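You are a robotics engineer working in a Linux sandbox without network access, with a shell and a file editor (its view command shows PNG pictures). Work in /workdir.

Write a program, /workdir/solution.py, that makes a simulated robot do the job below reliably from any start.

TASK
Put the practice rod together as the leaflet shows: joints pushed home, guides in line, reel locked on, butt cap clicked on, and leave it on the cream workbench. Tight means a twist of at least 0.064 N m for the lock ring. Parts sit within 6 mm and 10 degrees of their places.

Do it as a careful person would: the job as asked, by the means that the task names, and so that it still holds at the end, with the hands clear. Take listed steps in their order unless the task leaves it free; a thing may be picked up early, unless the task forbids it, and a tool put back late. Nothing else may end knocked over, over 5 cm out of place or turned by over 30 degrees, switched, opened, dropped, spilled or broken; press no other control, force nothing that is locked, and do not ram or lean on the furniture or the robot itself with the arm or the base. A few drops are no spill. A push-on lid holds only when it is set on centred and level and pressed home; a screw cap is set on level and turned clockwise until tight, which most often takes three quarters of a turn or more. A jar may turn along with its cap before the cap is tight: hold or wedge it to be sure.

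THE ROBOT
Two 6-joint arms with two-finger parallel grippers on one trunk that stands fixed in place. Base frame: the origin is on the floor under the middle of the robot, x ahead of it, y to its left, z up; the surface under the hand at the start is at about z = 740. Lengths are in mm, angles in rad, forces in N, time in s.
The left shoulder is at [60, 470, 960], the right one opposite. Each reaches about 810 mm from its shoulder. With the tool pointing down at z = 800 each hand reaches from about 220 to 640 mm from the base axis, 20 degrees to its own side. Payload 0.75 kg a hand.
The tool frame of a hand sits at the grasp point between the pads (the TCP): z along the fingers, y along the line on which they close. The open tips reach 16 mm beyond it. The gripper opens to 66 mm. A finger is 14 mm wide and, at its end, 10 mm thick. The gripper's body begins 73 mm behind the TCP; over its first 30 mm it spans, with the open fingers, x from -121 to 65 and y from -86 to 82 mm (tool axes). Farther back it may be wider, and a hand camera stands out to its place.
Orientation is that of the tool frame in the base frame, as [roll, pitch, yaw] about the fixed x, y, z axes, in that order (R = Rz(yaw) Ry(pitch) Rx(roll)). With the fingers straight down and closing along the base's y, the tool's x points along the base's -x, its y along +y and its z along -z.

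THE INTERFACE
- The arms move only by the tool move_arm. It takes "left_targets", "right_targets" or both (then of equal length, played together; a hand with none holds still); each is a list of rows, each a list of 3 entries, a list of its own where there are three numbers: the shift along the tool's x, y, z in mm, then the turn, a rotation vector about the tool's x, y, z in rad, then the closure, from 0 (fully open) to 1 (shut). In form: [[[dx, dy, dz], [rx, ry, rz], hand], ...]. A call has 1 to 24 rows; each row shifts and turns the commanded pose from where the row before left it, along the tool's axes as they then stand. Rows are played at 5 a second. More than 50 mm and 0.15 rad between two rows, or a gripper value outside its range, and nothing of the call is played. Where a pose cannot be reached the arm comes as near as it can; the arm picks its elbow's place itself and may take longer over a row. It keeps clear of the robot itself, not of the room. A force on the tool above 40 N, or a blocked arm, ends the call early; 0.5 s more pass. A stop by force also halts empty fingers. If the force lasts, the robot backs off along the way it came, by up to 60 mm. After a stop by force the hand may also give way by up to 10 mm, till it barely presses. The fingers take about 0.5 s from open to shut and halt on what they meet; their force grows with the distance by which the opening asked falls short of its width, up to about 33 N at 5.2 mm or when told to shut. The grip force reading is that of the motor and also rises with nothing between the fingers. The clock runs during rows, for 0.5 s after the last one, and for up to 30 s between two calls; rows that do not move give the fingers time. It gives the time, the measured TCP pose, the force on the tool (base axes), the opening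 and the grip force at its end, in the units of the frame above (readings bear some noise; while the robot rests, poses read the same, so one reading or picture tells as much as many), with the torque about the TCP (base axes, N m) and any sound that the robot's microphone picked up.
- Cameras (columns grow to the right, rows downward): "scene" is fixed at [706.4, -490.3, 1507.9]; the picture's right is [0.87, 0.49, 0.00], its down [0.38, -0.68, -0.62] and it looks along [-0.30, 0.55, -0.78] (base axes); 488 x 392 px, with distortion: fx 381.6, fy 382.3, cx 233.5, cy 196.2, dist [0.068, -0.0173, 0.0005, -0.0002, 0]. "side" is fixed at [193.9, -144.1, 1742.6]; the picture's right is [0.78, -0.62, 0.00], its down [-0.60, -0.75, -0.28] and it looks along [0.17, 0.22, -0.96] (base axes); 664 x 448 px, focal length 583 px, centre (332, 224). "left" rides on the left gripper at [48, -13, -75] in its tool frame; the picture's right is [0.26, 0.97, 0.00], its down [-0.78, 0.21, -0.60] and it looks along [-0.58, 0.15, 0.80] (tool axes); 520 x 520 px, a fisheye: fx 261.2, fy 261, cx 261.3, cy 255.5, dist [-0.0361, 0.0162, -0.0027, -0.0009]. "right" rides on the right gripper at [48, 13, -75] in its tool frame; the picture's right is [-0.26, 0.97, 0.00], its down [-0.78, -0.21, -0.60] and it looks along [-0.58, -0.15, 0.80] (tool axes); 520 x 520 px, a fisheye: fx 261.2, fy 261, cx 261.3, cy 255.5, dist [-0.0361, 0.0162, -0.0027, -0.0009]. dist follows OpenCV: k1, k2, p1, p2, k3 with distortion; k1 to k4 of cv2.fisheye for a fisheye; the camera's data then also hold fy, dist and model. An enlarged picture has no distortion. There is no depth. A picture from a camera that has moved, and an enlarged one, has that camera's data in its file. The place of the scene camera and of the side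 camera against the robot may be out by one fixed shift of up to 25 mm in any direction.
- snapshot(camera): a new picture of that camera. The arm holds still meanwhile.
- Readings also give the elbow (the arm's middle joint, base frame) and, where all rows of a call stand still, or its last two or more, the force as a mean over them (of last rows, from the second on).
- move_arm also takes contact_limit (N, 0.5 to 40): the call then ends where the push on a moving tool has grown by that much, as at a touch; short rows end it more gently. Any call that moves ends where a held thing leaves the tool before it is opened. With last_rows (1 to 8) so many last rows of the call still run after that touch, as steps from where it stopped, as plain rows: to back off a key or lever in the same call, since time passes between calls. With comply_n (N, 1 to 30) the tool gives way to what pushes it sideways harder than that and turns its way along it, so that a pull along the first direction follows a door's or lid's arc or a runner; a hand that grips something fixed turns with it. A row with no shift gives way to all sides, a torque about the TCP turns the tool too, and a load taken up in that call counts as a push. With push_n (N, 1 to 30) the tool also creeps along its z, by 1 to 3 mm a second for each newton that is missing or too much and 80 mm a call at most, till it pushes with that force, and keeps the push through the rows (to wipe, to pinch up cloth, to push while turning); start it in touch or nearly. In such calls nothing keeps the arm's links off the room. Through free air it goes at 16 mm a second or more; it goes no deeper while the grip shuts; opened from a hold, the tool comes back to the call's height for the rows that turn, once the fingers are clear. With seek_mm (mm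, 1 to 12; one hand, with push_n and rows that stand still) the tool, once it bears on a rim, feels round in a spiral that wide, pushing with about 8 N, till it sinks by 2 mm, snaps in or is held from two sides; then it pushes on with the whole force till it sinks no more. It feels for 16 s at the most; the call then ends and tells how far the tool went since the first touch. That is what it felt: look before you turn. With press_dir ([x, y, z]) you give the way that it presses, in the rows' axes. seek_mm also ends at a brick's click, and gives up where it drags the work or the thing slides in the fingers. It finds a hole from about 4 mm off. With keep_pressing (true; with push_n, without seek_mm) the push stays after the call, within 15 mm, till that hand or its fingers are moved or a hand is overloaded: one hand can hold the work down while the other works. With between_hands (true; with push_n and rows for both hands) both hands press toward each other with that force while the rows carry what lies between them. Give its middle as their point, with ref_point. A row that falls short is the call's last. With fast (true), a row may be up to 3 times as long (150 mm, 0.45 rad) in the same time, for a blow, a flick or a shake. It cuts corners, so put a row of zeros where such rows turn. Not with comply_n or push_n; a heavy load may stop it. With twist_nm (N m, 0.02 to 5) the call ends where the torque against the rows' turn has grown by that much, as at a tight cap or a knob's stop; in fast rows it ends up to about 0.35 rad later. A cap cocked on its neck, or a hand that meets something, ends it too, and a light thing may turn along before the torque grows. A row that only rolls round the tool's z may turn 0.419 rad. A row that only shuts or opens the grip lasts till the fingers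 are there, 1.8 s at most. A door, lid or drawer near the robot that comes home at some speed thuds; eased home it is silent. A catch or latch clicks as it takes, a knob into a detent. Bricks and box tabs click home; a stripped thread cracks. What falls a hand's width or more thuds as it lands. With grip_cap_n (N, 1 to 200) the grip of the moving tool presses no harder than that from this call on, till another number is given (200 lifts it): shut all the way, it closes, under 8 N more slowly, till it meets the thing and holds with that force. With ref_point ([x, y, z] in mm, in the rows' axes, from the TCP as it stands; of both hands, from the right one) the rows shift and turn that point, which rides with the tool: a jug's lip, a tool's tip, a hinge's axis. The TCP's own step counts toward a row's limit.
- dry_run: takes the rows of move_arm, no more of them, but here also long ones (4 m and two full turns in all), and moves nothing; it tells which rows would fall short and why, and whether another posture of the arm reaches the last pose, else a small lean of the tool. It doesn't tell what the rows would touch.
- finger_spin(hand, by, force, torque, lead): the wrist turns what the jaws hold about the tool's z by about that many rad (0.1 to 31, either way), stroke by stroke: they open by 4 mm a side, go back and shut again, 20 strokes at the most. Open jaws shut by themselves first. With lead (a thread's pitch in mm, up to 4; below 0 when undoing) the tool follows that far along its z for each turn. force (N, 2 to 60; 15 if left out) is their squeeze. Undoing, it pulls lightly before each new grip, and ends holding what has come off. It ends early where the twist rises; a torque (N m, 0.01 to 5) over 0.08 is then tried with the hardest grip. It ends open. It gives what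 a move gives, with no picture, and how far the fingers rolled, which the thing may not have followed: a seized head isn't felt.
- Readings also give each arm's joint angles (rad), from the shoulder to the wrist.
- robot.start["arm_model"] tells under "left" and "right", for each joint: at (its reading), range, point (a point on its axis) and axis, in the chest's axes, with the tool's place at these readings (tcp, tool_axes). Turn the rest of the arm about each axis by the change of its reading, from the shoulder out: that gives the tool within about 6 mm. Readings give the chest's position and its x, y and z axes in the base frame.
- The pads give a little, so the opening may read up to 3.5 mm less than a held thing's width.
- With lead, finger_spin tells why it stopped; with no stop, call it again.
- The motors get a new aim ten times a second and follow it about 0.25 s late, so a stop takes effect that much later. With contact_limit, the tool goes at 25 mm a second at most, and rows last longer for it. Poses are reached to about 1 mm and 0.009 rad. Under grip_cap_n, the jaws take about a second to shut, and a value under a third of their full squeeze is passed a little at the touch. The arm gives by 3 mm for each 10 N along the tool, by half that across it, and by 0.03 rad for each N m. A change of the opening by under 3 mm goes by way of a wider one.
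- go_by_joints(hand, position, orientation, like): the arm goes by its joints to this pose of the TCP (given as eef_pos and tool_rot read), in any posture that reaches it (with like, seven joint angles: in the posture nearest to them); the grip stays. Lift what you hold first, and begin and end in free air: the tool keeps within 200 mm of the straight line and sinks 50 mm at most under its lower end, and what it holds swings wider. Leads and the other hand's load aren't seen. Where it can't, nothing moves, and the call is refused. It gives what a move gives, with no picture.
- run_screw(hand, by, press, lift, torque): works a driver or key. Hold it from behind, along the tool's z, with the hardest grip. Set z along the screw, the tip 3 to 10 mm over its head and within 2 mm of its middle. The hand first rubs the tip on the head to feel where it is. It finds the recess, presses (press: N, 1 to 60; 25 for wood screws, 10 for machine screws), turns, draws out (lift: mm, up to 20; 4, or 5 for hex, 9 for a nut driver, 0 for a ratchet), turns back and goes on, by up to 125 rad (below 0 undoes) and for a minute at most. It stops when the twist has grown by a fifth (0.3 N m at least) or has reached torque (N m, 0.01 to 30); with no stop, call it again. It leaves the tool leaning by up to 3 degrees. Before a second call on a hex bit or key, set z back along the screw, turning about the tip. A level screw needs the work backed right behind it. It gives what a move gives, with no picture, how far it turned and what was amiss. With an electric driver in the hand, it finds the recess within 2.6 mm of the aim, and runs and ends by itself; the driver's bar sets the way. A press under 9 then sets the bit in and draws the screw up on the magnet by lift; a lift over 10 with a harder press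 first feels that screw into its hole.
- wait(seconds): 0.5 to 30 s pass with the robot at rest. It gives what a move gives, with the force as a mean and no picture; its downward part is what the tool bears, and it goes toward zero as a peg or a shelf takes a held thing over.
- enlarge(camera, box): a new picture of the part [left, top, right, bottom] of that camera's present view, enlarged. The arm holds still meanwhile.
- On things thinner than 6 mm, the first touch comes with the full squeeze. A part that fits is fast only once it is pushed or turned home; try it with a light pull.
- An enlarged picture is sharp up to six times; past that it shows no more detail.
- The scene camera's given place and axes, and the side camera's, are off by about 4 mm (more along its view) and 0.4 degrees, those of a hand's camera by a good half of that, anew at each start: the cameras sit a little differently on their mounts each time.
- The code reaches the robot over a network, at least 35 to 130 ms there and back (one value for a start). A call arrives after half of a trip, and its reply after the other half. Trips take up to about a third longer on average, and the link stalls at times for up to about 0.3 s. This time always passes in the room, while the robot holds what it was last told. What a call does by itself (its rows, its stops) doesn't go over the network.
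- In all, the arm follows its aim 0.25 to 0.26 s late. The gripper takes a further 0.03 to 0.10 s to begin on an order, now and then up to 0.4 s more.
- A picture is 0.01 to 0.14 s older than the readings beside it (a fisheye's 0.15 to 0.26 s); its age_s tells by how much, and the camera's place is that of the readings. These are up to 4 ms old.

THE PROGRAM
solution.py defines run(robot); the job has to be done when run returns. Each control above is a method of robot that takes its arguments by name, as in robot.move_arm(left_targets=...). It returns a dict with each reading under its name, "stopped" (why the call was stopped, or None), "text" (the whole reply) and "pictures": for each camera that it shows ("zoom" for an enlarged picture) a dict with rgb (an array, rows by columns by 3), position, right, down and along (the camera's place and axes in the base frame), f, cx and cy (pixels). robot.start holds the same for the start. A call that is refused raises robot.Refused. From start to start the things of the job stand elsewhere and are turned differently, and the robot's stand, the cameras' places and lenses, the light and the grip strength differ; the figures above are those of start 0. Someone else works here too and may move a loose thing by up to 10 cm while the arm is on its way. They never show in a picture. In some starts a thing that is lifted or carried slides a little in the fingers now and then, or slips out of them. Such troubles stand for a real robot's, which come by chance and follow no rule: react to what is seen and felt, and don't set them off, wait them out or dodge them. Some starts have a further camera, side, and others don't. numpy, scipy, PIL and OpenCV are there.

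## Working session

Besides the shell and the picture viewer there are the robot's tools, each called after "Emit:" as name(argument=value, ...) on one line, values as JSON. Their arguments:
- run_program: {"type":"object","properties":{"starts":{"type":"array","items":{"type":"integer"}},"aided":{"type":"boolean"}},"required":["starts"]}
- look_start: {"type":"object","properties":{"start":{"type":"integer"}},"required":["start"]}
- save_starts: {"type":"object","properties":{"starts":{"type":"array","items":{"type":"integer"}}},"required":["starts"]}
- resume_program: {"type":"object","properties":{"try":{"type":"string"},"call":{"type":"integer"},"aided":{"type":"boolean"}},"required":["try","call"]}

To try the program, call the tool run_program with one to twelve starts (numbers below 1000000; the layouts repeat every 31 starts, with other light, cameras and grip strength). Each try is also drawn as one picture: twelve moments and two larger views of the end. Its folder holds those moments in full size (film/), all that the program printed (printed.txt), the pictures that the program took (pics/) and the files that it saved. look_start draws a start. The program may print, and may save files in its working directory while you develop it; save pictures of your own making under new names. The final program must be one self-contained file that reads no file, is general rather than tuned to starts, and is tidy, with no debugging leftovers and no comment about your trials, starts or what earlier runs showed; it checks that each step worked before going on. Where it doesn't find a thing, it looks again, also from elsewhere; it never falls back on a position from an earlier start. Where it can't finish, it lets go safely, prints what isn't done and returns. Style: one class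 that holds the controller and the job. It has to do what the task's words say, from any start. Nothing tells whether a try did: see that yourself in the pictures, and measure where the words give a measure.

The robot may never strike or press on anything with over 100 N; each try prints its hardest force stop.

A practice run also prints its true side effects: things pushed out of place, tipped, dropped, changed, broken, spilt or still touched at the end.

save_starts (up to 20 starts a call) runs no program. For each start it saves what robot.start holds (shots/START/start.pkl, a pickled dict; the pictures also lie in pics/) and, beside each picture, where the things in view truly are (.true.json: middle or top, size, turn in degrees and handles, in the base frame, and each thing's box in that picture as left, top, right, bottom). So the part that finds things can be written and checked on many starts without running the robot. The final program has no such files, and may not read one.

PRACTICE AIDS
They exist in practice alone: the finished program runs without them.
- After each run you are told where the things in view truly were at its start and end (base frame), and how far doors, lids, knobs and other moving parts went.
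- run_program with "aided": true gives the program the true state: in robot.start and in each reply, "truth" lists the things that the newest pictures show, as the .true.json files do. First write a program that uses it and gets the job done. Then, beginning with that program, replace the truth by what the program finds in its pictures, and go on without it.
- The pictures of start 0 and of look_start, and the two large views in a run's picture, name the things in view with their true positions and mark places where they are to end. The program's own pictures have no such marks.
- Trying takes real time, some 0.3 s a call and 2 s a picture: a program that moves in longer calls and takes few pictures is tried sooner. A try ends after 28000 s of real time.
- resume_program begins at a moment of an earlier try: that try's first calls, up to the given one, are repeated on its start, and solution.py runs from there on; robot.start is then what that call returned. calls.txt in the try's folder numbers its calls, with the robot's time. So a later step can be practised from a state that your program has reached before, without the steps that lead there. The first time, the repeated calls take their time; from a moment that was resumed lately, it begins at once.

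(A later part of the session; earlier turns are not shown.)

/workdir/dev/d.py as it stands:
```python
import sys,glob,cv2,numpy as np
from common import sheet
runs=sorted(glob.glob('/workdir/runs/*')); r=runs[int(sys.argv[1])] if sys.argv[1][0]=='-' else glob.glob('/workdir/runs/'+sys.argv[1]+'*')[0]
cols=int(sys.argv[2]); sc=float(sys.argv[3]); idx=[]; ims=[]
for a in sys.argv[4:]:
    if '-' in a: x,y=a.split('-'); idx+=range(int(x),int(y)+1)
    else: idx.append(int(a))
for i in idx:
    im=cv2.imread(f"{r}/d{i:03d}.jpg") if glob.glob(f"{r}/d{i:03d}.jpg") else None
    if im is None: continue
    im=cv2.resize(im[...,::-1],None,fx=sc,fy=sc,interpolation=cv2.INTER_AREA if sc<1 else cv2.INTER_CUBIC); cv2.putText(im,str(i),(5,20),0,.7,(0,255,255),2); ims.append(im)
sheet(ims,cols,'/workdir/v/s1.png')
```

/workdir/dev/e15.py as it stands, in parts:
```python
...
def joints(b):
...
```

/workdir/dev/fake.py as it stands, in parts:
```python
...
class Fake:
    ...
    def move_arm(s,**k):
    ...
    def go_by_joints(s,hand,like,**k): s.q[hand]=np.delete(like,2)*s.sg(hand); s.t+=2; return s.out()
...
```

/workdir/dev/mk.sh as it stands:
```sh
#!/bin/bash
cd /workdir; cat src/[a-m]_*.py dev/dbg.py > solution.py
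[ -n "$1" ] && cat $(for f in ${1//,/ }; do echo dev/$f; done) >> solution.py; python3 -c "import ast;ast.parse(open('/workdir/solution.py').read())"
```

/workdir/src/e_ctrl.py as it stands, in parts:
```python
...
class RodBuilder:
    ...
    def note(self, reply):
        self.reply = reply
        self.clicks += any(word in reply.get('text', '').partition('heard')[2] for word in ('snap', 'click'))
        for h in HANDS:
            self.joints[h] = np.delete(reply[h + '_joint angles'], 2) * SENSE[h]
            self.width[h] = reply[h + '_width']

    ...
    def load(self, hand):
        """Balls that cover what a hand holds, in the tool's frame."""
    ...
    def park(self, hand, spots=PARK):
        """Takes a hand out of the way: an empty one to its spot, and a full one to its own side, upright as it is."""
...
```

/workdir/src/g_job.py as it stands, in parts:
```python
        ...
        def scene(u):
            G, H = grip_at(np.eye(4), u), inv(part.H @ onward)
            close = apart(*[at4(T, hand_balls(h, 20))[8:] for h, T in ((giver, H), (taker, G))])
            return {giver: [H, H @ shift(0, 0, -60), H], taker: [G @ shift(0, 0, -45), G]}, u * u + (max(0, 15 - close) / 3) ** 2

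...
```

```bash
cd /workdir && sed -n '130,170p;319,330p' runs/040_start37/log.txt | grep -E "hold|closing|OVER" | cut -c1-170; sed -n '86,92p;524,529p;801,805p' runs/040_start37/log.txt | cut -c1-200; grep -n -iE "short|out of reach" runs/040_start37/texts.txt | cut -c1-420
```

```text
 212.8  OVER right yellow 155.00 156.00
 216.4 [59] hold left yellow 0.95 0.46 126 at [81.44 -1.52  0.05] off [-0.57 -0.08  1.4 ] dir [-0.93 -0.   -0.38] g -88.56 w 2.70
 224.0     before closing [131.86   0.77  -4.25] g 156.66
 229.7 [62] hold right yellow 1.02 0.56 80 at [130.98  -0.26  -0.37] off [ 0.11 -0.11 -0.43] dir [0.97 0.14 0.21] g 160.55 w 5.80
 229.7  OVER left yellow 75.98 336.00
 232.0 [63] hold right yellow 1.06 0.49 80 at [130.88   0.08   0.96] off [-0.11 -0.29  0.91] dir [0.97 0.15 0.17] g 159.27 w 5.80
 245.0     before closing [75.38 -0.54  0.25] g -27.89
 250.7 [66] hold left yellow 1.00 0.49 101 at [74.8   0.03 -0.22] off [-0.01  0.13  0.18] dir [-1.   -0.   -0.08] g -27.83 w 3.00
 250.7  OVER right yellow 155.00 156.00
 253.1 [67] hold left yellow 0.93 0.44 102 at [74.93 -0.2  -1.35] off [-0.1   0.46  1.28] dir [-1.   -0.   -0.07] g -28.08 w 3.00
 258.8     before closing [137.94  -2.84  -4.82] g 155.63
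 264.3 [70] hold right yellow 1.01 0.63 70 at [137.63  -1.67  -4.5 ] off [ 1.05  0.63 -4.64] dir [0.97 0.12 0.23] g 153.68 w 6.00
 264.3  OVER left yellow 78.00 336.00
 267.8 [71] hold right yellow 0.93 0.68 71 at [137.2   -0.33  -2.45] off [ 0.75  0.81 -2.21] dir [0.93 0.08 0.35] g 154.87 w 6.00
 273.1     before closing [76.35  0.49  0.43] g -20.70
 279.1 [74] hold left yellow 1.02 0.48 107 at [78.24  1.12  3.18] off [ 0.41 -0.17 -3.35] dir [-0.99 -0.   -0.12] g -22.18 w 3.00
 279.1  OVER right yellow 155.00 156.00
 503.6  OVER right yellow 155.00 156.00
 505.9 [139] hold left yellow 1.02 0.47 109 at [80.16  1.43  3.2 ] off [ 0.46 -0.15 -3.47] dir [-0.99 -0.01 -0.13] g -26.68 w 3.20
 511.1     before closing [143.59   0.8   -2.79] g 156.43
 517.0 [142] hold right yellow 1.11 0.65 57 at [144.63  -1.44  -1.61] off [ 0.44 -0.67 -2.01] dir [ 0.98 -0.    0.21] g 156.40 w 3.60
 170.3     before closing [81.1  -2.97  0.73] g -88.73
 174.6 [40] hold left yellow 1.06 0.74 97 at [81.08 -2.61 -0.11] off [-0.94  0.06  2.44] dir [-0.93  0.   -0.36] g -88.91 w 2.70
 174.6  stage 2.71 [ 0.03 -0.24  1.91 -0.22 -0.6  -0.08  0.18] [-0.71  0.68  1.8   0.72 -1.31  2.69] [ 1.24  0.5   1.02  1.91 -1.37 -1.58]
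 174.6  travel right 2 [155. 112. 168. 138.]
 178.6  SETBACK 1 an arm fell short play < move < travel < approach < join
 178.6 [41] hold left yellow 1.06 0.74 97 at [81.03 -2.34 -0.05] off [-0.85  0.02  2.18] dir [-0.93  0.   -0.36] g -89.13 w 2.70
 178.6 [42] hold right red 1.01 0.13 50 at [151.74   0.13  -2.17] off [ 0.53 -0.51 -2.04] dir [ 0.97 -0.    0.25] g -162.99 w 3.30
 744.7  OVER left white 155.00 190.00
 744.7  stage 4.39 [-0.26 -0.13  0.78 -0.14 -1.   -0.17 -0.19] [-1.38  0.86  1.27  1.33  1.49 -1.91] [ 1.25  0.38  1.13  1.93 -1.32 -1.52]
 744.7  travel right 4 [34. 48. 72. 56.]
 751.8  SETBACK 1 an arm fell short play < move < travel < hand_over < step
 751.8 [226] hold right blue 1.06 0.46 108 at [52.36 -1.45  0.13] off [-0.21 -1.25  0.72] dir [0.96 0.   0.28] g -154.46 w 4.60
 751.8  OVER left white 155.00 190.00
1191.1  PICK right cap [ 480.33 -279.59  737.38] cost 0.00 z [ 0.  0. -1.]
1191.1  travel right 3 [ 35.  42. 208.  33.]
1198.1  SETBACK 1 an arm fell short play < move < travel < pick < step
1198.1 [356] hold left butt 0.95 0.40 383 at [130.16  -0.76  -1.96] off [-0.3  -0.19  2.08] dir [ 0.99 -0.    0.14] g -26.34 w 23.60
1198.1  PICK right cap [ 480.33 -279.59  737.38] cost 0.00 z [ 0.  0. -1.]
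102:102 move_arm {} clock: 178.6 | right hand out of reach, approached as far as the arm can: row 12 (row 12: the arm can't take that pose from this posture; short by 6.0 mm and 0.052 rad) | right joints allow a turn about the tool's z of: [6.283, -2.269]
595:595 move_arm {} clock: 751.8 | right hand out of reach, approached as far as the arm can: row 8 (row 8: the arm can't take that pose from this posture; short by 6.0 mm and 0.052 rad) | right joints allow a turn about the tool's z of: [5.585, -2.618]
917:917 move_arm {} clock: 1198.1 | right hand out of reach, approached as far as the arm can: row 5 (row 5: the arm can't take that pose from this posture; short by 5.0 mm and 0.052 rad) | right joints allow a turn about the tool's z of: [5.934, -3.316]
```

```bash
cd /workdir; grep -E "pushed right" runs/040_start37/log.txt | cut -c1-160; grep -E "pushed right" runs/040_start31/log.txt | cut -c1-160;  grep -h "out of reach" runs/*/texts.txt | cut -c1-260 | tail -20
```

```text
 207.0  pushed right p [ 492.37   58.72 1171.95] lag [ 6.27 15.06 16.77 -8.39 -2.4  -4.24] F [16.5, 11.1, 7.8] w 3.30 32.90  
 560.5  pushed right p [ 416.21  -45.94 1136.65] lag [  7.57  44.16  -2.25 -22.96  -9.93   6.03] F [-7.7, -8.3, -0.3] w 3.60 32.50  
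 635.6  pushed right p [ 356.91   -4.94 1129.43] lag [  5.2   34.77  13.09 -21.91  -1.44   9.05] F [5.7, -1.1, 5.5] w 4.50 33.10  
 725.7  pushed right p [ 338.48   -6.06 1128.79] lag [  3.68  46.5   17.14 -19.24  -6.58  -1.78] F [-0.9, -5.0, 7.8] w 5.90 32.90  
 872.9  pushed right p [ 476.01    4.21 1106.12] lag [  1.17 -51.39  -0.65   1.55  -0.33  11.51] F [-4.0, -5.3, -10.9] w 16.60 29.90  
 200.6  pushed right p [ 428.44   -8.55 1135.28] lag [ 9.22 -2.79 13.16 -4.57 -7.25 -3.48] F [8.7, 3.7, 6.0] w 3.50 33.00  
 297.1  pushed right p [ 421.05  -17.69 1142.12] lag [ 7.96 17.41  7.14 -6.71 -7.39  5.17] F [1.7, -1.9, 6.8] w 4.10 33.00  
 361.9  pushed right p [ 394.04  -43.35 1108.16] lag [ 3.5  18.35 -9.71 -7.17 -0.28  2.28] F [-12.1, -9.2, 1.8] w 5.20 33.20  
 424.4  pushed right p [ 344.78  -42.93 1136.83] lag [ 5.9   2.49  8.83 -9.12 -7.09 -3.75] F [6.3, 1.0, 5.2] w 6.60 33.00  
 540.2  pushed right p [ 415.5    -9.82 1103.32] lag [  6.02 -45.51 -10.42  -0.67  -3.73   9.27] F [4.8, -0.1, -10.6] w 17.10 32.60  
62 move_arm {} clock: 146.6 | left hand out of reach, approached as far as the arm can: row 3 (row 3: the arm would meet the robot's body; short by 12.0 mm and 0.0 rad) | left joints allow a turn about the tool's z of: [0.524, -0.349]
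64 move_arm {} clock: 154.0 | left hand out of reach, approached as far as the arm can: row 8 (row 8: the arm would meet the other arm; short by 8.0 mm and 0.087 rad) | left joints allow a turn about the tool's z of: [0.873, -2.793] | stops so far: 1, the hard
65 move_arm {} clock: 155.3 | left hand out of reach, approached as far as the arm can: row 1 (row 1: the arm would meet the other arm; short by 18.0 mm and 0.122 rad) | left joints allow a turn about the tool's z of: [0.0, -2.094] | stops so far: 1, the harde
83 move_arm {} clock: 239.1 | left hand out of reach, approached as far as the arm can: row 21 (row 21: the arm would meet the robot's body; short by 13.0 mm and 0.087 rad) | left joints allow a turn about the tool's z of: [0.873, 0.0] | stops so far: 2, the h
85 move_arm {} clock: 240.2 | left hand out of reach, approached as far as the arm can: row 1 (row 1: the arm would meet the robot's body; short by 6.0 mm and 0.017 rad) | left joints allow a turn about the tool's z of: [0.873, 0.0] | stops so far: 2, the hard
108 move_arm {} clock: 363.7 | left hand out of reach, approached as far as the arm can: row 19 (row 19: the arm would meet the robot's body; short by 7.0 mm and 0.052 rad) | left joints allow a turn about the tool's z of: [0.873, 0.0] | stops so far: 2, the h
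113 move_arm {} clock: 369.1 | left hand out of reach, approached as far as the arm can: row 2 (row 2: the arm would meet the other arm; short by 9.0 mm and 0.0 rad) | left joints allow a turn about the tool's z of: [0.0, 0.0] | stops so far: 2, the hardest at
61 move_arm {} clock: 147.5 | left hand out of reach, approached as far as the arm can: row 3 (row 3: the arm would meet the robot's body; short by 8.0 mm and 0.0 rad) | left joints allow a turn about the tool's z of: [0.175, -0.175]
63 move_arm {} clock: 155.3 | left hand out of reach, approached as far as the arm can: row 11 (row 11: the arm would meet the other arm; short by 7.0 mm and 0.105 rad) | left joints allow a turn about the tool's z of: [1.222, 0.0] | stops so far: 2, the harde
65 move_arm {} clock: 158.1 | left hand out of reach, approached as far as the arm can: row 2 (row 2: the arm would meet the robot's body; short by 5.0 mm and 0.035 rad) | left joints allow a turn about the tool's z of: [1.396, 0.0] | stops so far: 3, the hard
68 move_arm {} clock: 160.8 | left hand out of reach, approached as far as the arm can: row 1 (row 1: the arm would meet the robot's body; short by 19.0 mm and 0.105 rad) | left joints allow a turn about the tool's z of: [1.396, 0.0] | stops so far: 3, the har
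70 move_arm {} clock: 161.8 | left hand out of reach, approached as far as the arm can: row 1 (row 1: the arm would meet the robot's body; short by 7.0 mm and 0.035 rad) | left joints allow a turn about the tool's z of: [1.396, 0.0] | stops so far: 3, the hard
75 move_arm {} clock: 167.2 | left hand out of reach, approached as far as the arm can: row 4 (row 4: the arm would meet the other arm; short by 15.0 mm and 0.0 rad) | left joints allow a turn about the tool's z of: [0.0, 0.0] | stops so far: 3, the hardest at
250 move_arm {} clock: 405.1 | right hand out of reach, approached as far as the arm can: row 1 (row 1: joint 6 at its end (1 is at the shoulder); short by 7.0 mm and 0.017 rad) | right joints allow a turn about the tool's z of: [6.109, 0.0]
102 move_arm {} clock: 178.6 | right hand out of reach, approached as far as the arm can: row 12 (row 12: the arm can't take that pose from this posture; short by 6.0 mm and 0.052 rad) | right joints allow a turn about the tool's z of: [6.283, -2.269]
595 move_arm {} clock: 751.8 | right hand out of reach, approached as far as the arm can: row 8 (row 8: the arm can't take that pose from this posture; short by 6.0 mm and 0.052 rad) | right joints allow a turn about the tool's z of: [5.585, -2.618]
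917 move_arm {} clock: 1198.1 | right hand out of reach, approached as far as the arm can: row 5 (row 5: the arm can't take that pose from this posture; short by 5.0 mm and 0.052 rad) | right joints allow a turn about the tool's z of: [5.934, -3.316]
718 move_arm {} clock: 1114.2 | left hand out of reach, approached as far as the arm can: row 20 (row 20: the arm can't take that pose from this posture; short by 23.0 mm and 0.07 rad) | left joints allow a turn about the tool's z of: [5.934, -3.316] | stops s
446 move_arm {} clock: 619.2 | right hand out of reach, approached as far as the arm can: row 9 (row 9: the arm can't take that pose from this posture; short by 15.0 mm and 0.087 rad) | right joints allow a turn about the tool's z of: [4.538, -4.712]
```

```bash
cd /workdir && cat > dev/e41.py <<'E'

def main(b):
    r=b.robot; h='right'
    b.park('left'); b.park('right')
    def mv(rows,tag,**k):
        o=r.move_arm(right_targets=rows,**k); b.note(o)
        print(tag,o['right_eef_pos'],np.round(b.joints[h],3),[l[:150] for l in o['text'].split('\n') if 'reach' in l or 'stopped' in l])
    z=[[0,0,0],[0,0,0],0]
    mv([z,z],'start')
    mv([[[0,40,0],[0,0,0],0]]*2+[[[0,-40,0],[0,0,0],0]]*2+[z],'ref')
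    mv([[[0,0,-40],[0,0,0],0]]*12+[[[0,0,40],[0,0,0],0]]*12,'up and back')
    mv([z,z],'rest')
    mv([[[0,0,-40],[0,0,0],0]]*12,'up')
    mv([[[0,0,40],[0,0,0],0]]*6,'back6')
    o=r.go_by_joints(hand=h,position=[300,-380,1020],orientation=[np.pi,0,np.pi]); print(o['right_eef_pos'],o['text'][-300:])
    mv([z,z],'rest')
    mv([[[0,40,0],[0,0,0],0]]*2+[[[0,-40,0],[0,0,0],0]]*2+[z],'ref')
    mv([[[0,0,0],[0,0,0.4],0]]*12+[[[0,0,0],[0,0,-0.4],0]]*12,'roll and back')
    mv([z,z],'rest')
E
dev/mk.sh e41.py
```

```text
(no output)
```

Emit:
run_program(starts=[0])

```text
start 0: the program ran to its end; ended at 21 s after 13 calls; force stops 0; side effects: none; picture: runs/041_start0/film.png
truly, at the start (base frame, mm): cream workbench top [525.0, -20.0, 740.0], turned -90.0 degrees; red-banded rod section middle [388.0, 137.0, 764.0], turned -57.0 degrees; yellow-banded rod section middle [335.0, 105.0, 764.0], turned 118.0 degrees; green-banded rod section middle [447.0, 168.0, 765.0], turned -61.0 degrees; blue-banded rod section middle [362.0, 120.0, 758.0], turned 30.0 degrees; white-banded rod section middle [427.0, 157.0, 766.0], turned 121.0 degrees; cork-gripped butt section middle [570.0, -181.0, 766.0], turned -88.0 degrees; small fly reel middle [468.0, -103.0, 758.0], turned 153.0 degrees; lock ring middle [570.0, 69.0, 748.0], turned 116.0 degrees; butt cap middle [418.0, -268.0, 750.0], turned 110.0 degrees; section rest middle [391.0, 137.0, 754.0], turned -60.0 degrees; blue small fly reel spool middle [461.0, -106.0, 775.0], turned to 0.0 degrees (shut 0.0, open 360.0); blue small fly reel drag knob middle [461.0, -104.0, 743.0], turned to 0.0 degrees (shut 0.0, open 300.0); grip rest middle [569.0, -171.0, 752.0], turned -88.0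 degrees; leaflet middle [733.0, -76.0, 873.0], turned -94.0 degrees
truly, at the end (base frame, mm): cream workbench top [525.0, -20.0, 740.0], turned -90.0 degrees; red-banded rod section middle [388.0, 137.0, 764.0], turned -57.0 degrees; yellow-banded rod section middle [335.0, 105.0, 764.0], turned 118.0 degrees; green-banded rod section middle [447.0, 168.0, 765.0], turned -61.0 degrees; blue-banded rod section middle [362.0, 120.0, 758.0], turned 30.0 degrees; white-banded rod section middle [427.0, 157.0, 766.0], turned 121.0 degrees; cork-gripped butt section middle [570.0, -181.0, 766.0], turned -88.0 degrees; small fly reel middle [468.0, -103.0, 758.0], turned 153.0 degrees; lock ring middle [570.0, 69.0, 748.0], turned 116.0 degrees; butt cap middle [418.0, -268.0, 750.0], turned 110.0 degrees; section rest middle [391.0, 137.0, 754.0], turned -60.0 degrees; blue small fly reel spool middle [461.0, -106.0, 775.0], turned to 0.0 degrees (shut 0.0, open 360.0); blue small fly reel drag knob middle [461.0, -104.0, 743.0], turned to 0.0 degrees (shut 0.0, open 300.0); grip rest middle [569.0, -171.0, 752.0], turned -88.0 degrees
truly, parts that move: blue small fly reel spool turns from 0 (shut) to 360 (open) degrees: 0 at the start, 0 to 0 on the way, 0 at the end; blue small fly reel drag knob turns from 0 (shut) to 300 (open) degrees: 0 at the start, 0 to 0 on the way, 0 at the end
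start [299.2, -381.3, 1022.8] [ 0.35 -0.34  2.05  0.01  1.42  0.35] []
ref [299.0, -381.3, 1024.7] [ 0.35 -0.35  2.05  0.01  1.42  0.35] []
up and back [291.1, -386.2, 1247.4] [ 0.34 -0.2   1.12  0.02  2.19  0.34] ['right hand out of reach, approached as far as the arm can: row 6 (row 6: joint 5 at its end (1 is at the shoulder); short by 16.0 mm and 0.0 rad)']
rest [289.7, -387.4, 1249.2] [ 0.34 -0.2   1.11  0.02  2.19  0.34] []
up [289.6, -387.4, 1249.6] [ 0.34 -0.19  1.11  0.02  2.2   0.34] ['right hand out of reach, approached as far as the arm can: row 1 (row 1: joint 5 at its end (1 is at the shoulder); short by 40.0 mm and 0.0 rad)']
back6 [299.6, -380.6, 1012.7] [ 0.34 -0.35  2.09  0.02  1.37  0.34] []
[297.5, -381.2, 1016.2] ce: [-6.5, -3.8, -4.9]
right_moment: [0.16, -0.15, 0.05]
right_width: 66.0
right_grasp_force: 0.0
right_joint angles: [0.356, -0.33, 0.0, 2.058, 0.002, 1.422, 0.354]
right_elbow: [21.2, -486.1, 1264.3]
chest position: [-0.4, 1.0, 961.1]
chest axes: [[1.0, 0.0, 0.0], [0.0, 1.0, 0.0], [0.0, 0.0, 1.0]]
rest [298.0, -381.2, 1016.6] [ 0.36 -0.33  2.05  0.    1.43  0.35] []
ref [300.9, -380.0, 1013.4] [ 0.36 -0.3   2.05 -0.    1.42  0.36] []
roll and back [301.8, -381.0, 1012.6] [ 0.35 -0.31  2.05  0.    1.42  3.05] ['right hand out of reach, approached as far as the arm can: row 7 (row 7: joint 6 at its end (1 is at the shoulder); short by 1.0 mm and 0.087 rad)']
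rest [301.7, -381.0, 1012.5] [ 0.35 -0.31  2.05  0.    1.42  3.06] []
```

```bash
cd /workdir && awk '$1>=470 && $1<=700' runs/040_start43/log.txt | grep -vE "travel|stage|band" | cut -c1-175 | awk 'NR<=34 || /SETBACK|hold|PICK|OVER/'
```

```text
 476.9 [115] see right butt 0.95 0.38 270 [ 2.12  1.76  1.3   0.31  7.94 -0.15]
 479.0 [116] see right butt 0.92 0.41 283 [ 5.6  -0.64  1.61  0.17  1.81 -0.13]
 479.0     off [  1.84   4.68 -19.85]
 481.1     before closing [152.08   5.46  -4.83] g 114.82
 484.1  TROUBLE right butt w 19.00 f 2.40
 485.3  SETBACK 1 stopped in row 3 (right hand): the held thing left the tool; the commanded pose is now the measured one play < move < nudge < pick < step
 485.3 [117] hold left white 0.95 0.30 140 at [155.58   0.24  -1.67] off [ 0.43 -0.07 -1.63] dir [0.97 0.01 0.25] g -169.03 w 7.40
 490.5 [118] lookout right [ 534.67 -142.4  1009.78]
 490.5 [119] spot right butt 0.78 [638.7   85.94 768.63] butt 1.03 0.41
 490.5  PICK right butt [638.7   85.94 768.63] cost 190.00 z [ 0.61  0.28 -0.74]
 496.8 [120] see right butt 0.85 0.43 273 [ 3.74 -2.41 -1.   -0.54  0.4  -0.67]
 499.1 [121] see right butt 0.91 0.44 287 [ 3.64  1.1   0.61  0.1  -1.12  1.14]
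 499.1     off [  4.18   2.85 -20.61]
 500.6 [122] see right butt 0.91 0.43 286 [ 1.97  0.43  0.27 -0.04  0.62  0.74]
 500.6     off [  2.86   1.96 -18.07]
 502.4     before closing [150.51   8.72  -3.3 ] g 126.13
 506.7 [123] hold right butt 0.96 0.42 274 at [152.59   7.42   5.26] off [-2.27  0.    8.8 ] dir [-0.97  0.   -0.25] g 125.33 w 24.20
 506.7  free place (-100, array([ 529., -282.,  753.]), array([-0.71,  0.7 ])) 120
 527.4 [124] hold right butt 0.97 0.38 274 at [152.56   7.29   5.45] off [-2.28  0.02  8.81] dir [-0.97  0.   -0.25] g 126.75 w 24.20
 531.0 [125] hold right butt 0.97 0.42 274 at [152.58   7.3    5.35] off [-2.26 -0.01  8.77] dir [-0.97  0.   -0.25] g 126.36 w 24.20
 533.6  down right p [ 419.49 -167.69  767.86] lag [  1.8   12.08  -5.83   6.48 -15.95  -2.47] F [-13.6, -12.6, 14.3] w 24.30 23.90  
 533.6 [126] hold right butt 0.91 0.44 276 at [152.     8.16   6.27] off [-2.64  0.08  9.95] dir [-0.97  0.   -0.26] g 127.12 w 24.30
 542.6 [127] see right butt 1.00 0.50 261 [-13.81 -13.94   1.49  -0.41  -0.67   0.8 ]
 542.6  PICK right butt [ 510.78 -297.45  756.27] cost 0.00 z [ 0.24 -0.24 -0.94]
 544.8 [128] see right butt 1.04 0.57 238 [-0.79 -0.58 -0.12 -0.76  0.55 -0.25]
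 547.0 [129] see right butt 1.07 0.73 274 [ 0.19 -0.16 -0.71  0.35 -0.01 -0.13]
 547.0     off [ -0.01   1.41 -23.63]
 548.9     before closing [66.36  2.1  -2.32] g 97.10
 553.3 [130] hold right butt 0.92 0.59 218 at [67.84  1.45 -0.45] off [-0.15 -0.6   1.38] dir [-0.99  0.01 -0.1 ] g 96.16 w 17.70
 558.2 [131] hold left white 0.94 0.32 141 at [155.5    0.57  -1.62] off [ 0.42  0.24 -1.65] dir [0.97 0.   0.25] g -168.63 w 7.30
 568.4 [132] hold right butt 0.94 0.32 209 at [66.61 -1.81 -0.28] off [ 0.09 -0.08 -1.83] dir [-1.    0.   -0.05] g 96.55 w 17.70
 570.7  relate [0.97 0.96 0.97 0.85] [112, 163, 116, 54] [0.72 0.93]
 570.7     dot 1.43 1.00 7.13 173.49
 570.7     dot 0.06 0.01 -13.89 35.40
 574.0  SETBACK 2 the dots of the white and butt parts are not both seen join < step < attempt
 577.6 [137] hold left white 0.93 0.32 138 at [155.39   0.27  -0.85] off [ 0.19  0.22 -0.84] dir [0.97 0.   0.23] g -176.17 w 7.30
 577.6 [138] hold right butt 0.94 0.30 208 at [66.61 -1.87 -0.28] off [ 0.09 -0.06 -1.89] dir [-1.    0.   -0.05] g 96.63 w 17.70
 580.4 [139] hold left white 0.94 0.26 139 at [155.37   0.22  -0.35] off [ 0.08  0.2  -0.35] dir [0.97 0.   0.23] g -176.61 w 7.30
 582.0 [140] hold right butt 0.95 0.39 208 at [66.67 -1.91 -0.26] off [ 0.09 -0.06 -1.92] dir [-1.    0.   -0.05] g 96.10 w 17.70
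 595.7  SETBACK 3 the dots of the white and butt parts are not both seen join < step < attempt
 599.4 [149] hold left white 0.95 0.27 134 at [155.55  -0.06  -2.07] off [ 0.56 -0.2  -1.99] dir [0.96 0.02 0.27] g -176.13 w 7.30
 599.4 [150] hold right butt 0.96 0.32 210 at [66.61 -1.8  -0.25] off [ 0.09 -0.08 -1.81] dir [-1.    0.   -0.05] g 95.27 w 17.70
 604.1 [151] hold left white 0.97 0.28 143 at [155.55   0.13  -1.99] off [ 0.49  0.02 -1.93] dir [0.97 0.   0.25] g -176.80 w 7.30
 607.2 [152] hold right butt 0.96 0.42 209 at [66.57 -1.81 -0.23] off [ 0.09 -0.08 -1.82] dir [-1.    0.   -0.05] g 94.89 w 17.70
 622.0  SETBACK 4 the dots of the white and butt parts are not both seen join < step < attempt
 626.2 [161] hold left white 0.92 0.24 148 at [155.52   0.13  -1.89] off [ 0.46  0.05 -1.84] dir [ 0.97 -0.    0.24] g -177.76 w 7.30
 626.2 [162] hold right butt 0.97 0.43 204 at [66.55 -2.06 -0.23] off [ 0.08 -0.04 -2.07] dir [-1.    0.   -0.04] g 95.05 w 17.70
 642.4 [163] hold right butt 1.03 0.44 202 at [66.69 -2.32 -0.29] off [-0.   -0.09 -2.33] dir [-1.  0.  0.] g 94.83 w 17.70
 646.0 [164] hold right butt 1.01 0.44 201 at [66.71 -2.39 -0.3 ] off [-0.02 -0.1  -2.41] dir [-1.    0.    0.01] g 94.63 w 17.70
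 648.3 [165] hold right butt 0.96 0.47 200 at [66.65 -2.47 -0.31] off [-0.05 -0.11 -2.49] dir [-1.    0.    0.02] g 94.47 w 17.60
 649.5  SETBACK 5 stopped in row 2 (right hand): the force on the tool passed its limit at 49 N (the readings are from after the stop); the commanded pose is now the measured 
 649.5 [166] hold left white 0.93 0.21 150 at [155.53   0.04  -2.07] off [ 0.5  -0.01 -2.01] dir [ 0.97 -0.    0.24] g -178.43 w 7.40
 653.0  PICK right butt [ 431.08 -447.92  756.04] cost 0.00 z [-0.19 -0.29 -0.94]
 665.5 [171] hold right butt 1.02 0.54 224 at [69.85 -0.48  1.82] off [-0.57 -0.4   1.75] dir [-0.95  0.03 -0.3 ] g -152.23 w 17.80
 667.8 [172] hold left white 0.94 0.25 149 at [155.51   0.05  -1.69] off [ 0.42 -0.03 -1.64] dir [ 0.97 -0.    0.25] g -177.36 w 7.40
 680.6 [173] hold right butt 1.01 0.38 220 at [66.27 -0.11  1.14] off [-0.29 -0.42  1.03] dir [-0.97  0.04 -0.25] g -152.39 w 17.30
 699.5  OVER left butt 135.00 -45.00
```

```bash
cd /workdir && awk '$1>=570 && $1<=700' runs/040_start43/log.txt | grep -E "dot |joint|free place|down|pushed|SOUND|DONE|\] see" | cut -c1-150; cd dev; python3 d.py 040_start43 4 0.75 126 127 130 133 134 135 136 141 142 165 167 168
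```

```text
 570.7     dot 1.43 1.00 7.13 173.49
 570.7     dot 0.06 0.01 -13.89 35.40
 570.7     dot 0.08 0.32 -42.37 33.86
 570.7     joint [15.64  0.9  -3.5 ] [-6.39 -0.3   0.06]
 574.0     dot 1.40 1.00 -0.32 173.43
 574.0     dot 0.07 0.10 -35.66 31.43
 574.0     dot 0.12 0.38 -43.32 26.54
 574.0     joint [4.51 0.34 0.58] [-0.15  0.64  0.45]
 584.1     dot 1.38 1.00 -1.58 173.41
 584.1     dot 0.08 0.75 -63.39 31.05
 584.1     dot -0.03 0.29 -46.95 27.79
 584.1     joint [19.05  0.94 -1.99] [ 1.75 -3.55  0.75]
 588.2     dot 1.42 1.00 0.59 173.38
 588.2     dot 0.01 0.04 -28.03 30.67
 588.2     dot -0.01 0.29 -45.64 30.99
 588.2     joint [ 4.17  0.98 -0.87] [-0.99  2.2   0.09]
 592.0     dot 1.47 1.00 -0.07 173.46
 592.0     dot 0.01 0.00 -24.08 32.20
 592.0     dot 0.06 0.65 -34.94 32.87
 592.0     joint [ 4.94  1.08 -0.98] [-0.49  1.77  0.08]
 595.7     dot 1.46 1.00 0.27 173.44
 595.7     dot 0.01 0.20 -31.79 35.03
 595.7     dot -0.01 0.00 -54.05 32.99
 595.7     joint [ 5.88  0.41 -0.14] [-0.59 -0.28 -0.49]
 609.2     dot 1.23 1.00 1.33 173.54
 609.2     dot 0.05 0.06 3.19 29.41
 609.2     dot 0.03 0.51 -41.89 29.81
 609.2     joint [14.1   1.14 -1.84] [-1.2  -1.03  0.01]
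 613.3     dot 1.26 1.00 -0.88 173.46
 613.3     dot 0.03 0.15 -42.56 29.27
 613.3     dot 0.05 0.70 -32.08 35.03
 613.3     joint [ 3.33 -0.13 -1.3 ] [ 0.88  0.44 -0.06]
 617.8     dot 1.22 1.00 0.18 173.42
 617.8     dot 0.02 0.21 -40.44 30.33
 617.8     dot 0.02 0.45 -41.89 30.51
 617.8     joint [ 6.49 -1.11 -0.79] [-0.6   0.64 -0.18]
 622.0     dot 1.27 1.00 0.02 173.41
 622.0     dot 0.02 0.00 -20.00 29.00
 622.0     dot 0.07 0.45 -42.01 27.41
 622.0     joint [4.29 0.13 0.63] [-0.41  0.43 -0.18]
 626.2  free place (-135, array([ 436., -453.,  753.]), array([0.51, 0.86])) 120
 648.3  down right p [ 475.57 -392.67  761.5 ] lag [  2.13  20.6    0.54  -1.66 -16.07  -0.3 ] F [-3.3, 0.1, 15.2] w 17.60 24.10  
 649.5  SETBACK 5 stopped in row 2 (right hand): the force on the tool passed its limit at 49 N (the readings are from after the stop); the commanded 
 657.2 [169] see right butt 1.08 0.53 248 [ 2.43 -1.92  1.19 -1.22 -2.28 -0.19]
 659.3 [170] see right butt 1.08 0.67 283 [ 0.39  0.2  -0.48  0.22 -0.1   0.04]
 682.7     dot 1.18 1.00 2.18 173.56
 682.7     dot 1.67 1.00 0.25 29.23
 682.7     joint [15.77 -3.   -1.62] [-2.09 -0.06  0.18]
 686.2     dot 1.37 1.00 -0.69 173.40
 686.2     dot 1.61 1.00 -0.46 28.91
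 686.2     joint [ 3.42 -0.51  0.55] [ 0.27  0.16 -0.05]
 688.7     dot 1.25 1.00 -0.31 173.35
 688.7     dot 1.63 1.00 0.09 28.74
 688.7     joint [-7.3  -0.18  0.64] [ 0.48  0.23 -0.39]
 691.0     dot 1.27 1.00 -0.11 173.34
 691.0     dot 1.59 1.00 0.06 28.90
 691.0     joint [-14.26   0.34   0.28] [-0.21 -0.33 -0.05]
 693.6  SOUND snap ['heard: snap']
 693.6  pushed left p [ 459.72  -26.5  1138.46] lag [  1.06  23.26 -19.08 -18.25   1.01  18.07] F [-4.6, 12.4, 0.4] w 7.40 23.80  
 693.6  pushed right p [ 466.1   -78.38 1061.02] lag [  8.8  -40.69 -19.02   0.29 -10.94  -4.02] F [-1.5, -5.7, -9.5] w 17.30 23.90  
 694.6     dot 1.32 1.00 0.04 173.33
 694.6     dot 1.56 1.00 0.04 29.42
 694.6     joint [-24.47   0.11  -1.47] [-0.1  -2.62 -0.37]
 699.5  DONE butt 464
```

View /workdir/v/s1.png

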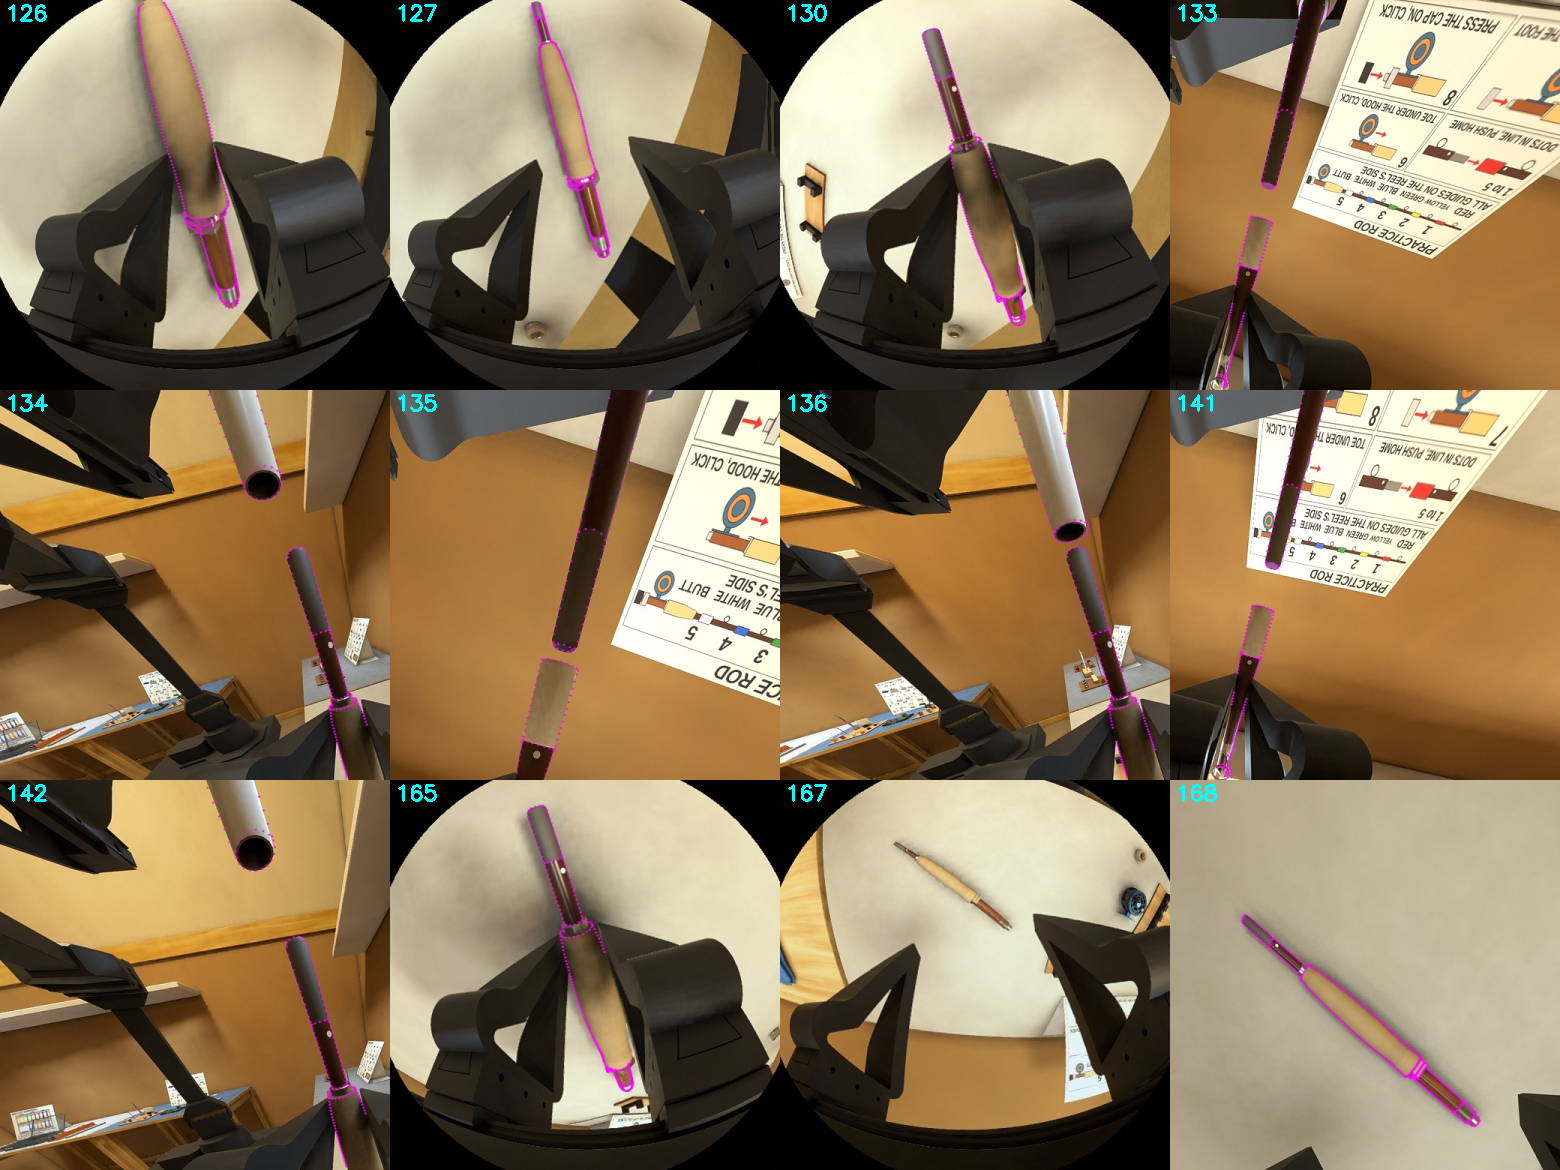

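```bash
cd /workdir && awk '$1>=715 && $1<=850' runs/040_start43/log.txt | grep -vE "stage|band" | cut -c1-175 | head -48
```

```text
 716.6 [186] see left butt 0.97 0.32 311 [-0.22 -0.65 -1.04  0.18 -0.16 -1.21]
 718.5     before closing [133.32  -0.49  -0.6 ] g -45.40
 724.2 [187] hold left butt 0.90 0.26 320 at [134.55  -0.2   -0.26] off [-0.08 -0.05  0.32] dir [ 0.97 -0.01  0.26] g -45.25 w 24.10
 724.2  PICK right reel [476.93  84.39 745.42] cost 20.60 z [ 0.28  0.2  -0.94]
 724.2  travel left 3 [33. 45. 16. 32.]
 728.5  travel right 3 [11. 69. 57. 35.]
 735.1 [188] see right reel 0.65 0.92 260 [ -0.61  -6.48 -26.63  -5.06  -1.65 -18.82]
 738.2 [189] see right reel 0.70 0.92 326 [ 2.4   4.89 12.67  0.62 -1.69 -4.89]
 738.2     off [ -0.57   4.49 -22.2 ]
 739.9 [190] see right reel 0.65 0.93 295 [-1.33 -0.68  4.78 -0.72  1.09 -0.24]
 739.9     off [ -0.13   0.29 -16.98]
 741.8     before closing [ 0.4  14.93 41.5 ] g 120.03
 746.6 [191] hold right reel 0.66 0.89 268 at [ 3.13 14.23 42.34] off [-5.78 -3.01  8.49] dir [0.12 0.99 0.06] g 119.78 w 60.70
 746.6  travel right 2 [ 48.  11. 186. 112.]
 750.6  travel left 2 [185.  32.  80.  78.]
 752.3 [192] hold left butt 0.92 0.27 320 at [134.53  -0.18  -0.17] off [-0.06  0.01  0.24] dir [ 0.97 -0.01  0.26] g -44.98 w 24.10
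 752.3  travel right 3 [ 82. 112.  23.  51.]
 761.1 [193] hold right reel 0.48 0.32 270 at [ 2.33 13.57 44.85] off [-3.14 -3.63  8.87] dir [0.2  0.96 0.2 ] g 116.41 w 60.30
 761.1  SETBACK 1 the reel part has slipped in the right hand check_hold < approach < fit_reel < step < attempt
 761.1 [194] hold left butt 0.95 0.32 320 at [134.52  -0.18  -0.2 ] off [-0.07 -0.02  0.26] dir [ 0.97 -0.    0.26] g -45.22 w 24.10
 761.1 [195] hold right reel 0.52 0.32 271 at [ 2.33 13.62 44.81] off [-3.12 -3.61  8.93] dir [0.2  0.96 0.2 ] g 116.00 w 60.30
 761.1  travel left 2 [17. 78. 65. 72.]
 764.6 [196] hold left butt 0.94 0.28 320 at [134.49  -0.26  -0.27] off [-0.1  -0.01  0.36] dir [ 0.97 -0.    0.26] g -45.26 w 24.10
 764.6  travel right 2 [67. 51. 23. 43.]
 766.2 [197] hold right reel 0.52 0.17 269 at [ 2.15 13.58 45.11] off [-3.49 -3.68  8.75] dir [0.25 0.94 0.25] g 118.21 w 60.30
 768.2  relate [0.97 0.5  0.28 0.94] [328, 405, 343, 256] [0.67 0.66 0.62 0.57]
 768.2  SETBACK 2 the two parts are not seen together relate < sight_reel < fit_reel < step < attempt
 774.0 [200] hold left butt 0.92 0.29 320 at [134.55  -0.13  -0.18] off [-0.06 -0.04  0.21] dir [ 0.97 -0.    0.26] g -45.53 w 24.10
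 774.0 [201] hold right reel 0.44 0.21 267 at [ 2.08 13.75 44.94] off [-4.29 -3.18  8.71] dir [0.3  0.92 0.24] g 121.08 w 60.30
 774.0  travel right 2 [ 29.  34. 360.  50.]
 780.4 [202] hold right reel 0.47 0.18 270 at [ 2.16 13.46 45.04] off [-3.2  -3.49  8.79] dir [0.29 0.93 0.23] g 115.71 w 60.30
 780.4  free place (-74, array([ 493., -328.,  757.]), array([ 0.87, -0.49])) 120
 780.4  travel right 3 [361.  50. 403.  41.]
 794.0 [203] hold right reel 0.66 0.76 305 at [ 2.05 18.22 48.85] off [-3.91 -2.18 14.97] dir [0.26 0.96 0.07] g 125.37 w 60.10
 797.8 [204] hold right reel 0.65 0.78 273 at [ 1.22 19.12 48.85] off [-4.34 -3.07 15.48] dir [0.19 0.97 0.17] g 125.03 w 60.10
 800.6  down right p [ 470.02 -374.86  776.94] lag [ 3.02  6.25 10.59  8.63 -4.21 -1.23] F [2.9, 0.0, 1.8] w 60.10 22.90  
 800.6 [205] hold right reel 0.69 0.83 275 at [ 2.74 19.21 47.72] off [-3.6  -2.43 15.66] dir [0.12 0.99 0.01] g 120.08 w 60.10
 805.1 [206] see right reel 0.65 0.92 242 [ 11.96  -1.29 -38.49  -0.82  -3.62  -3.48]
 805.1  SETBACK 3 the reel part is not where it was see < put_down < regroup < attempt
 805.1 [207] hold left butt 0.95 0.31 320 at [134.49  -0.24  -0.25] off [-0.09 -0.01  0.33] dir [ 0.97 -0.    0.26] g -45.15 w 24.10
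 805.1  travel right 2 [415.  55. 315.  77.]
 813.1 [208] lookout right [ 485.88 -320.55 1021.63]
 813.1 [209] spot right reel 0.93 [ 520.76 -348.8   765.63] reel 1.03 0.58
 813.1  PICK right reel [ 520.76 -348.8   765.63] cost 0.60 z [ 0.  0. -1.]
 813.1  travel right 2 [315.  77. 367.  49.]
 820.2 [210] see right reel 1.07 0.68 346 [ 2.91 -2.12 -1.39  0.29  0.53 -0.36]
 822.0 [211] see right reel 1.07 0.64 365 [-0.58 -0.19 -0.79 -0.19  0.22  0.04]
 822.0     off [ -1.69  -2.15 -36.67]
```

```bash
cd /workdir && grep -E "spot|lookout" runs/040_start43/log.txt | head -14 | cut -c1-150; python3 - <<'E'
import json,glob
for t in json.load(open(glob.glob('/workdir/shots/12/pics/*side.true.json')[0] if glob.glob('/workdir/shots/12/pics/*side.true.json') else glob.glob('/workdir/shots/12/pics/*scene.true.json')[0])):
    if 'reel' in t['name'] or 'butt' in t['name']: print({k:t[k] for k in t if k in('name','centre','middle','yaw')})
E
cd dev; python3 d.py 040_start43 4 0.75 $(grep -E "spot .* reel" ../runs/040_start43/log.txt | head -3 | grep -oE "^ *[0-9.]+ \[[0-9]+" | sed 's/.*\[//') 188 189 190 191 193 206 210
```

```text
   9.5 [1] lookout left [ 475.27  316.76 1019.7 ]
   9.5 [2] spot left rest 0.97 [487.62 222.2  768.42] rest 1.08 0.66
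  99.2 [15] lookout right [ 422.66 -125.07 1007.93]
  99.2 [16] spot right butt 0.83 [630.91  83.12 764.34] butt 1.06 0.54
  99.2 [17] spot right reel 0.90 [476.93  84.39 745.42] reel 0.83 0.96
  99.2 [18] spot right ring 0.97 [566.97 -14.91 732.45] ring 0.48 0.00 cap 1.16 0.87
  99.2 [19] spot right ring 0.94 [574.19  63.76 742.18] ring 0.85 0.00 cap 0.46 0.05
  99.2 [20] spot right cap 0.97 [561.89 -18.41 739.97] ring 0.45 0.00 cap 1.18 0.94
 490.5 [118] lookout right [ 534.67 -142.4  1009.78]
 490.5 [119] spot right butt 0.78 [638.7   85.94 768.63] butt 1.03 0.41
 653.0 [167] lookout right [ 481.94 -300.69 1026.89]
 653.0 [168] spot right butt 0.74 [ 431.08 -447.92  756.04] butt 1.09 0.55
 813.1 [208] lookout right [ 485.88 -320.55 1021.63]
 813.1 [209] spot right reel 0.93 [ 520.76 -348.8   765.63] reel 1.03 0.58Traceback (most recent call last):
  File "<stdin>", line 3, in <module>
TypeError: string indices must be integers, not 'str'
```

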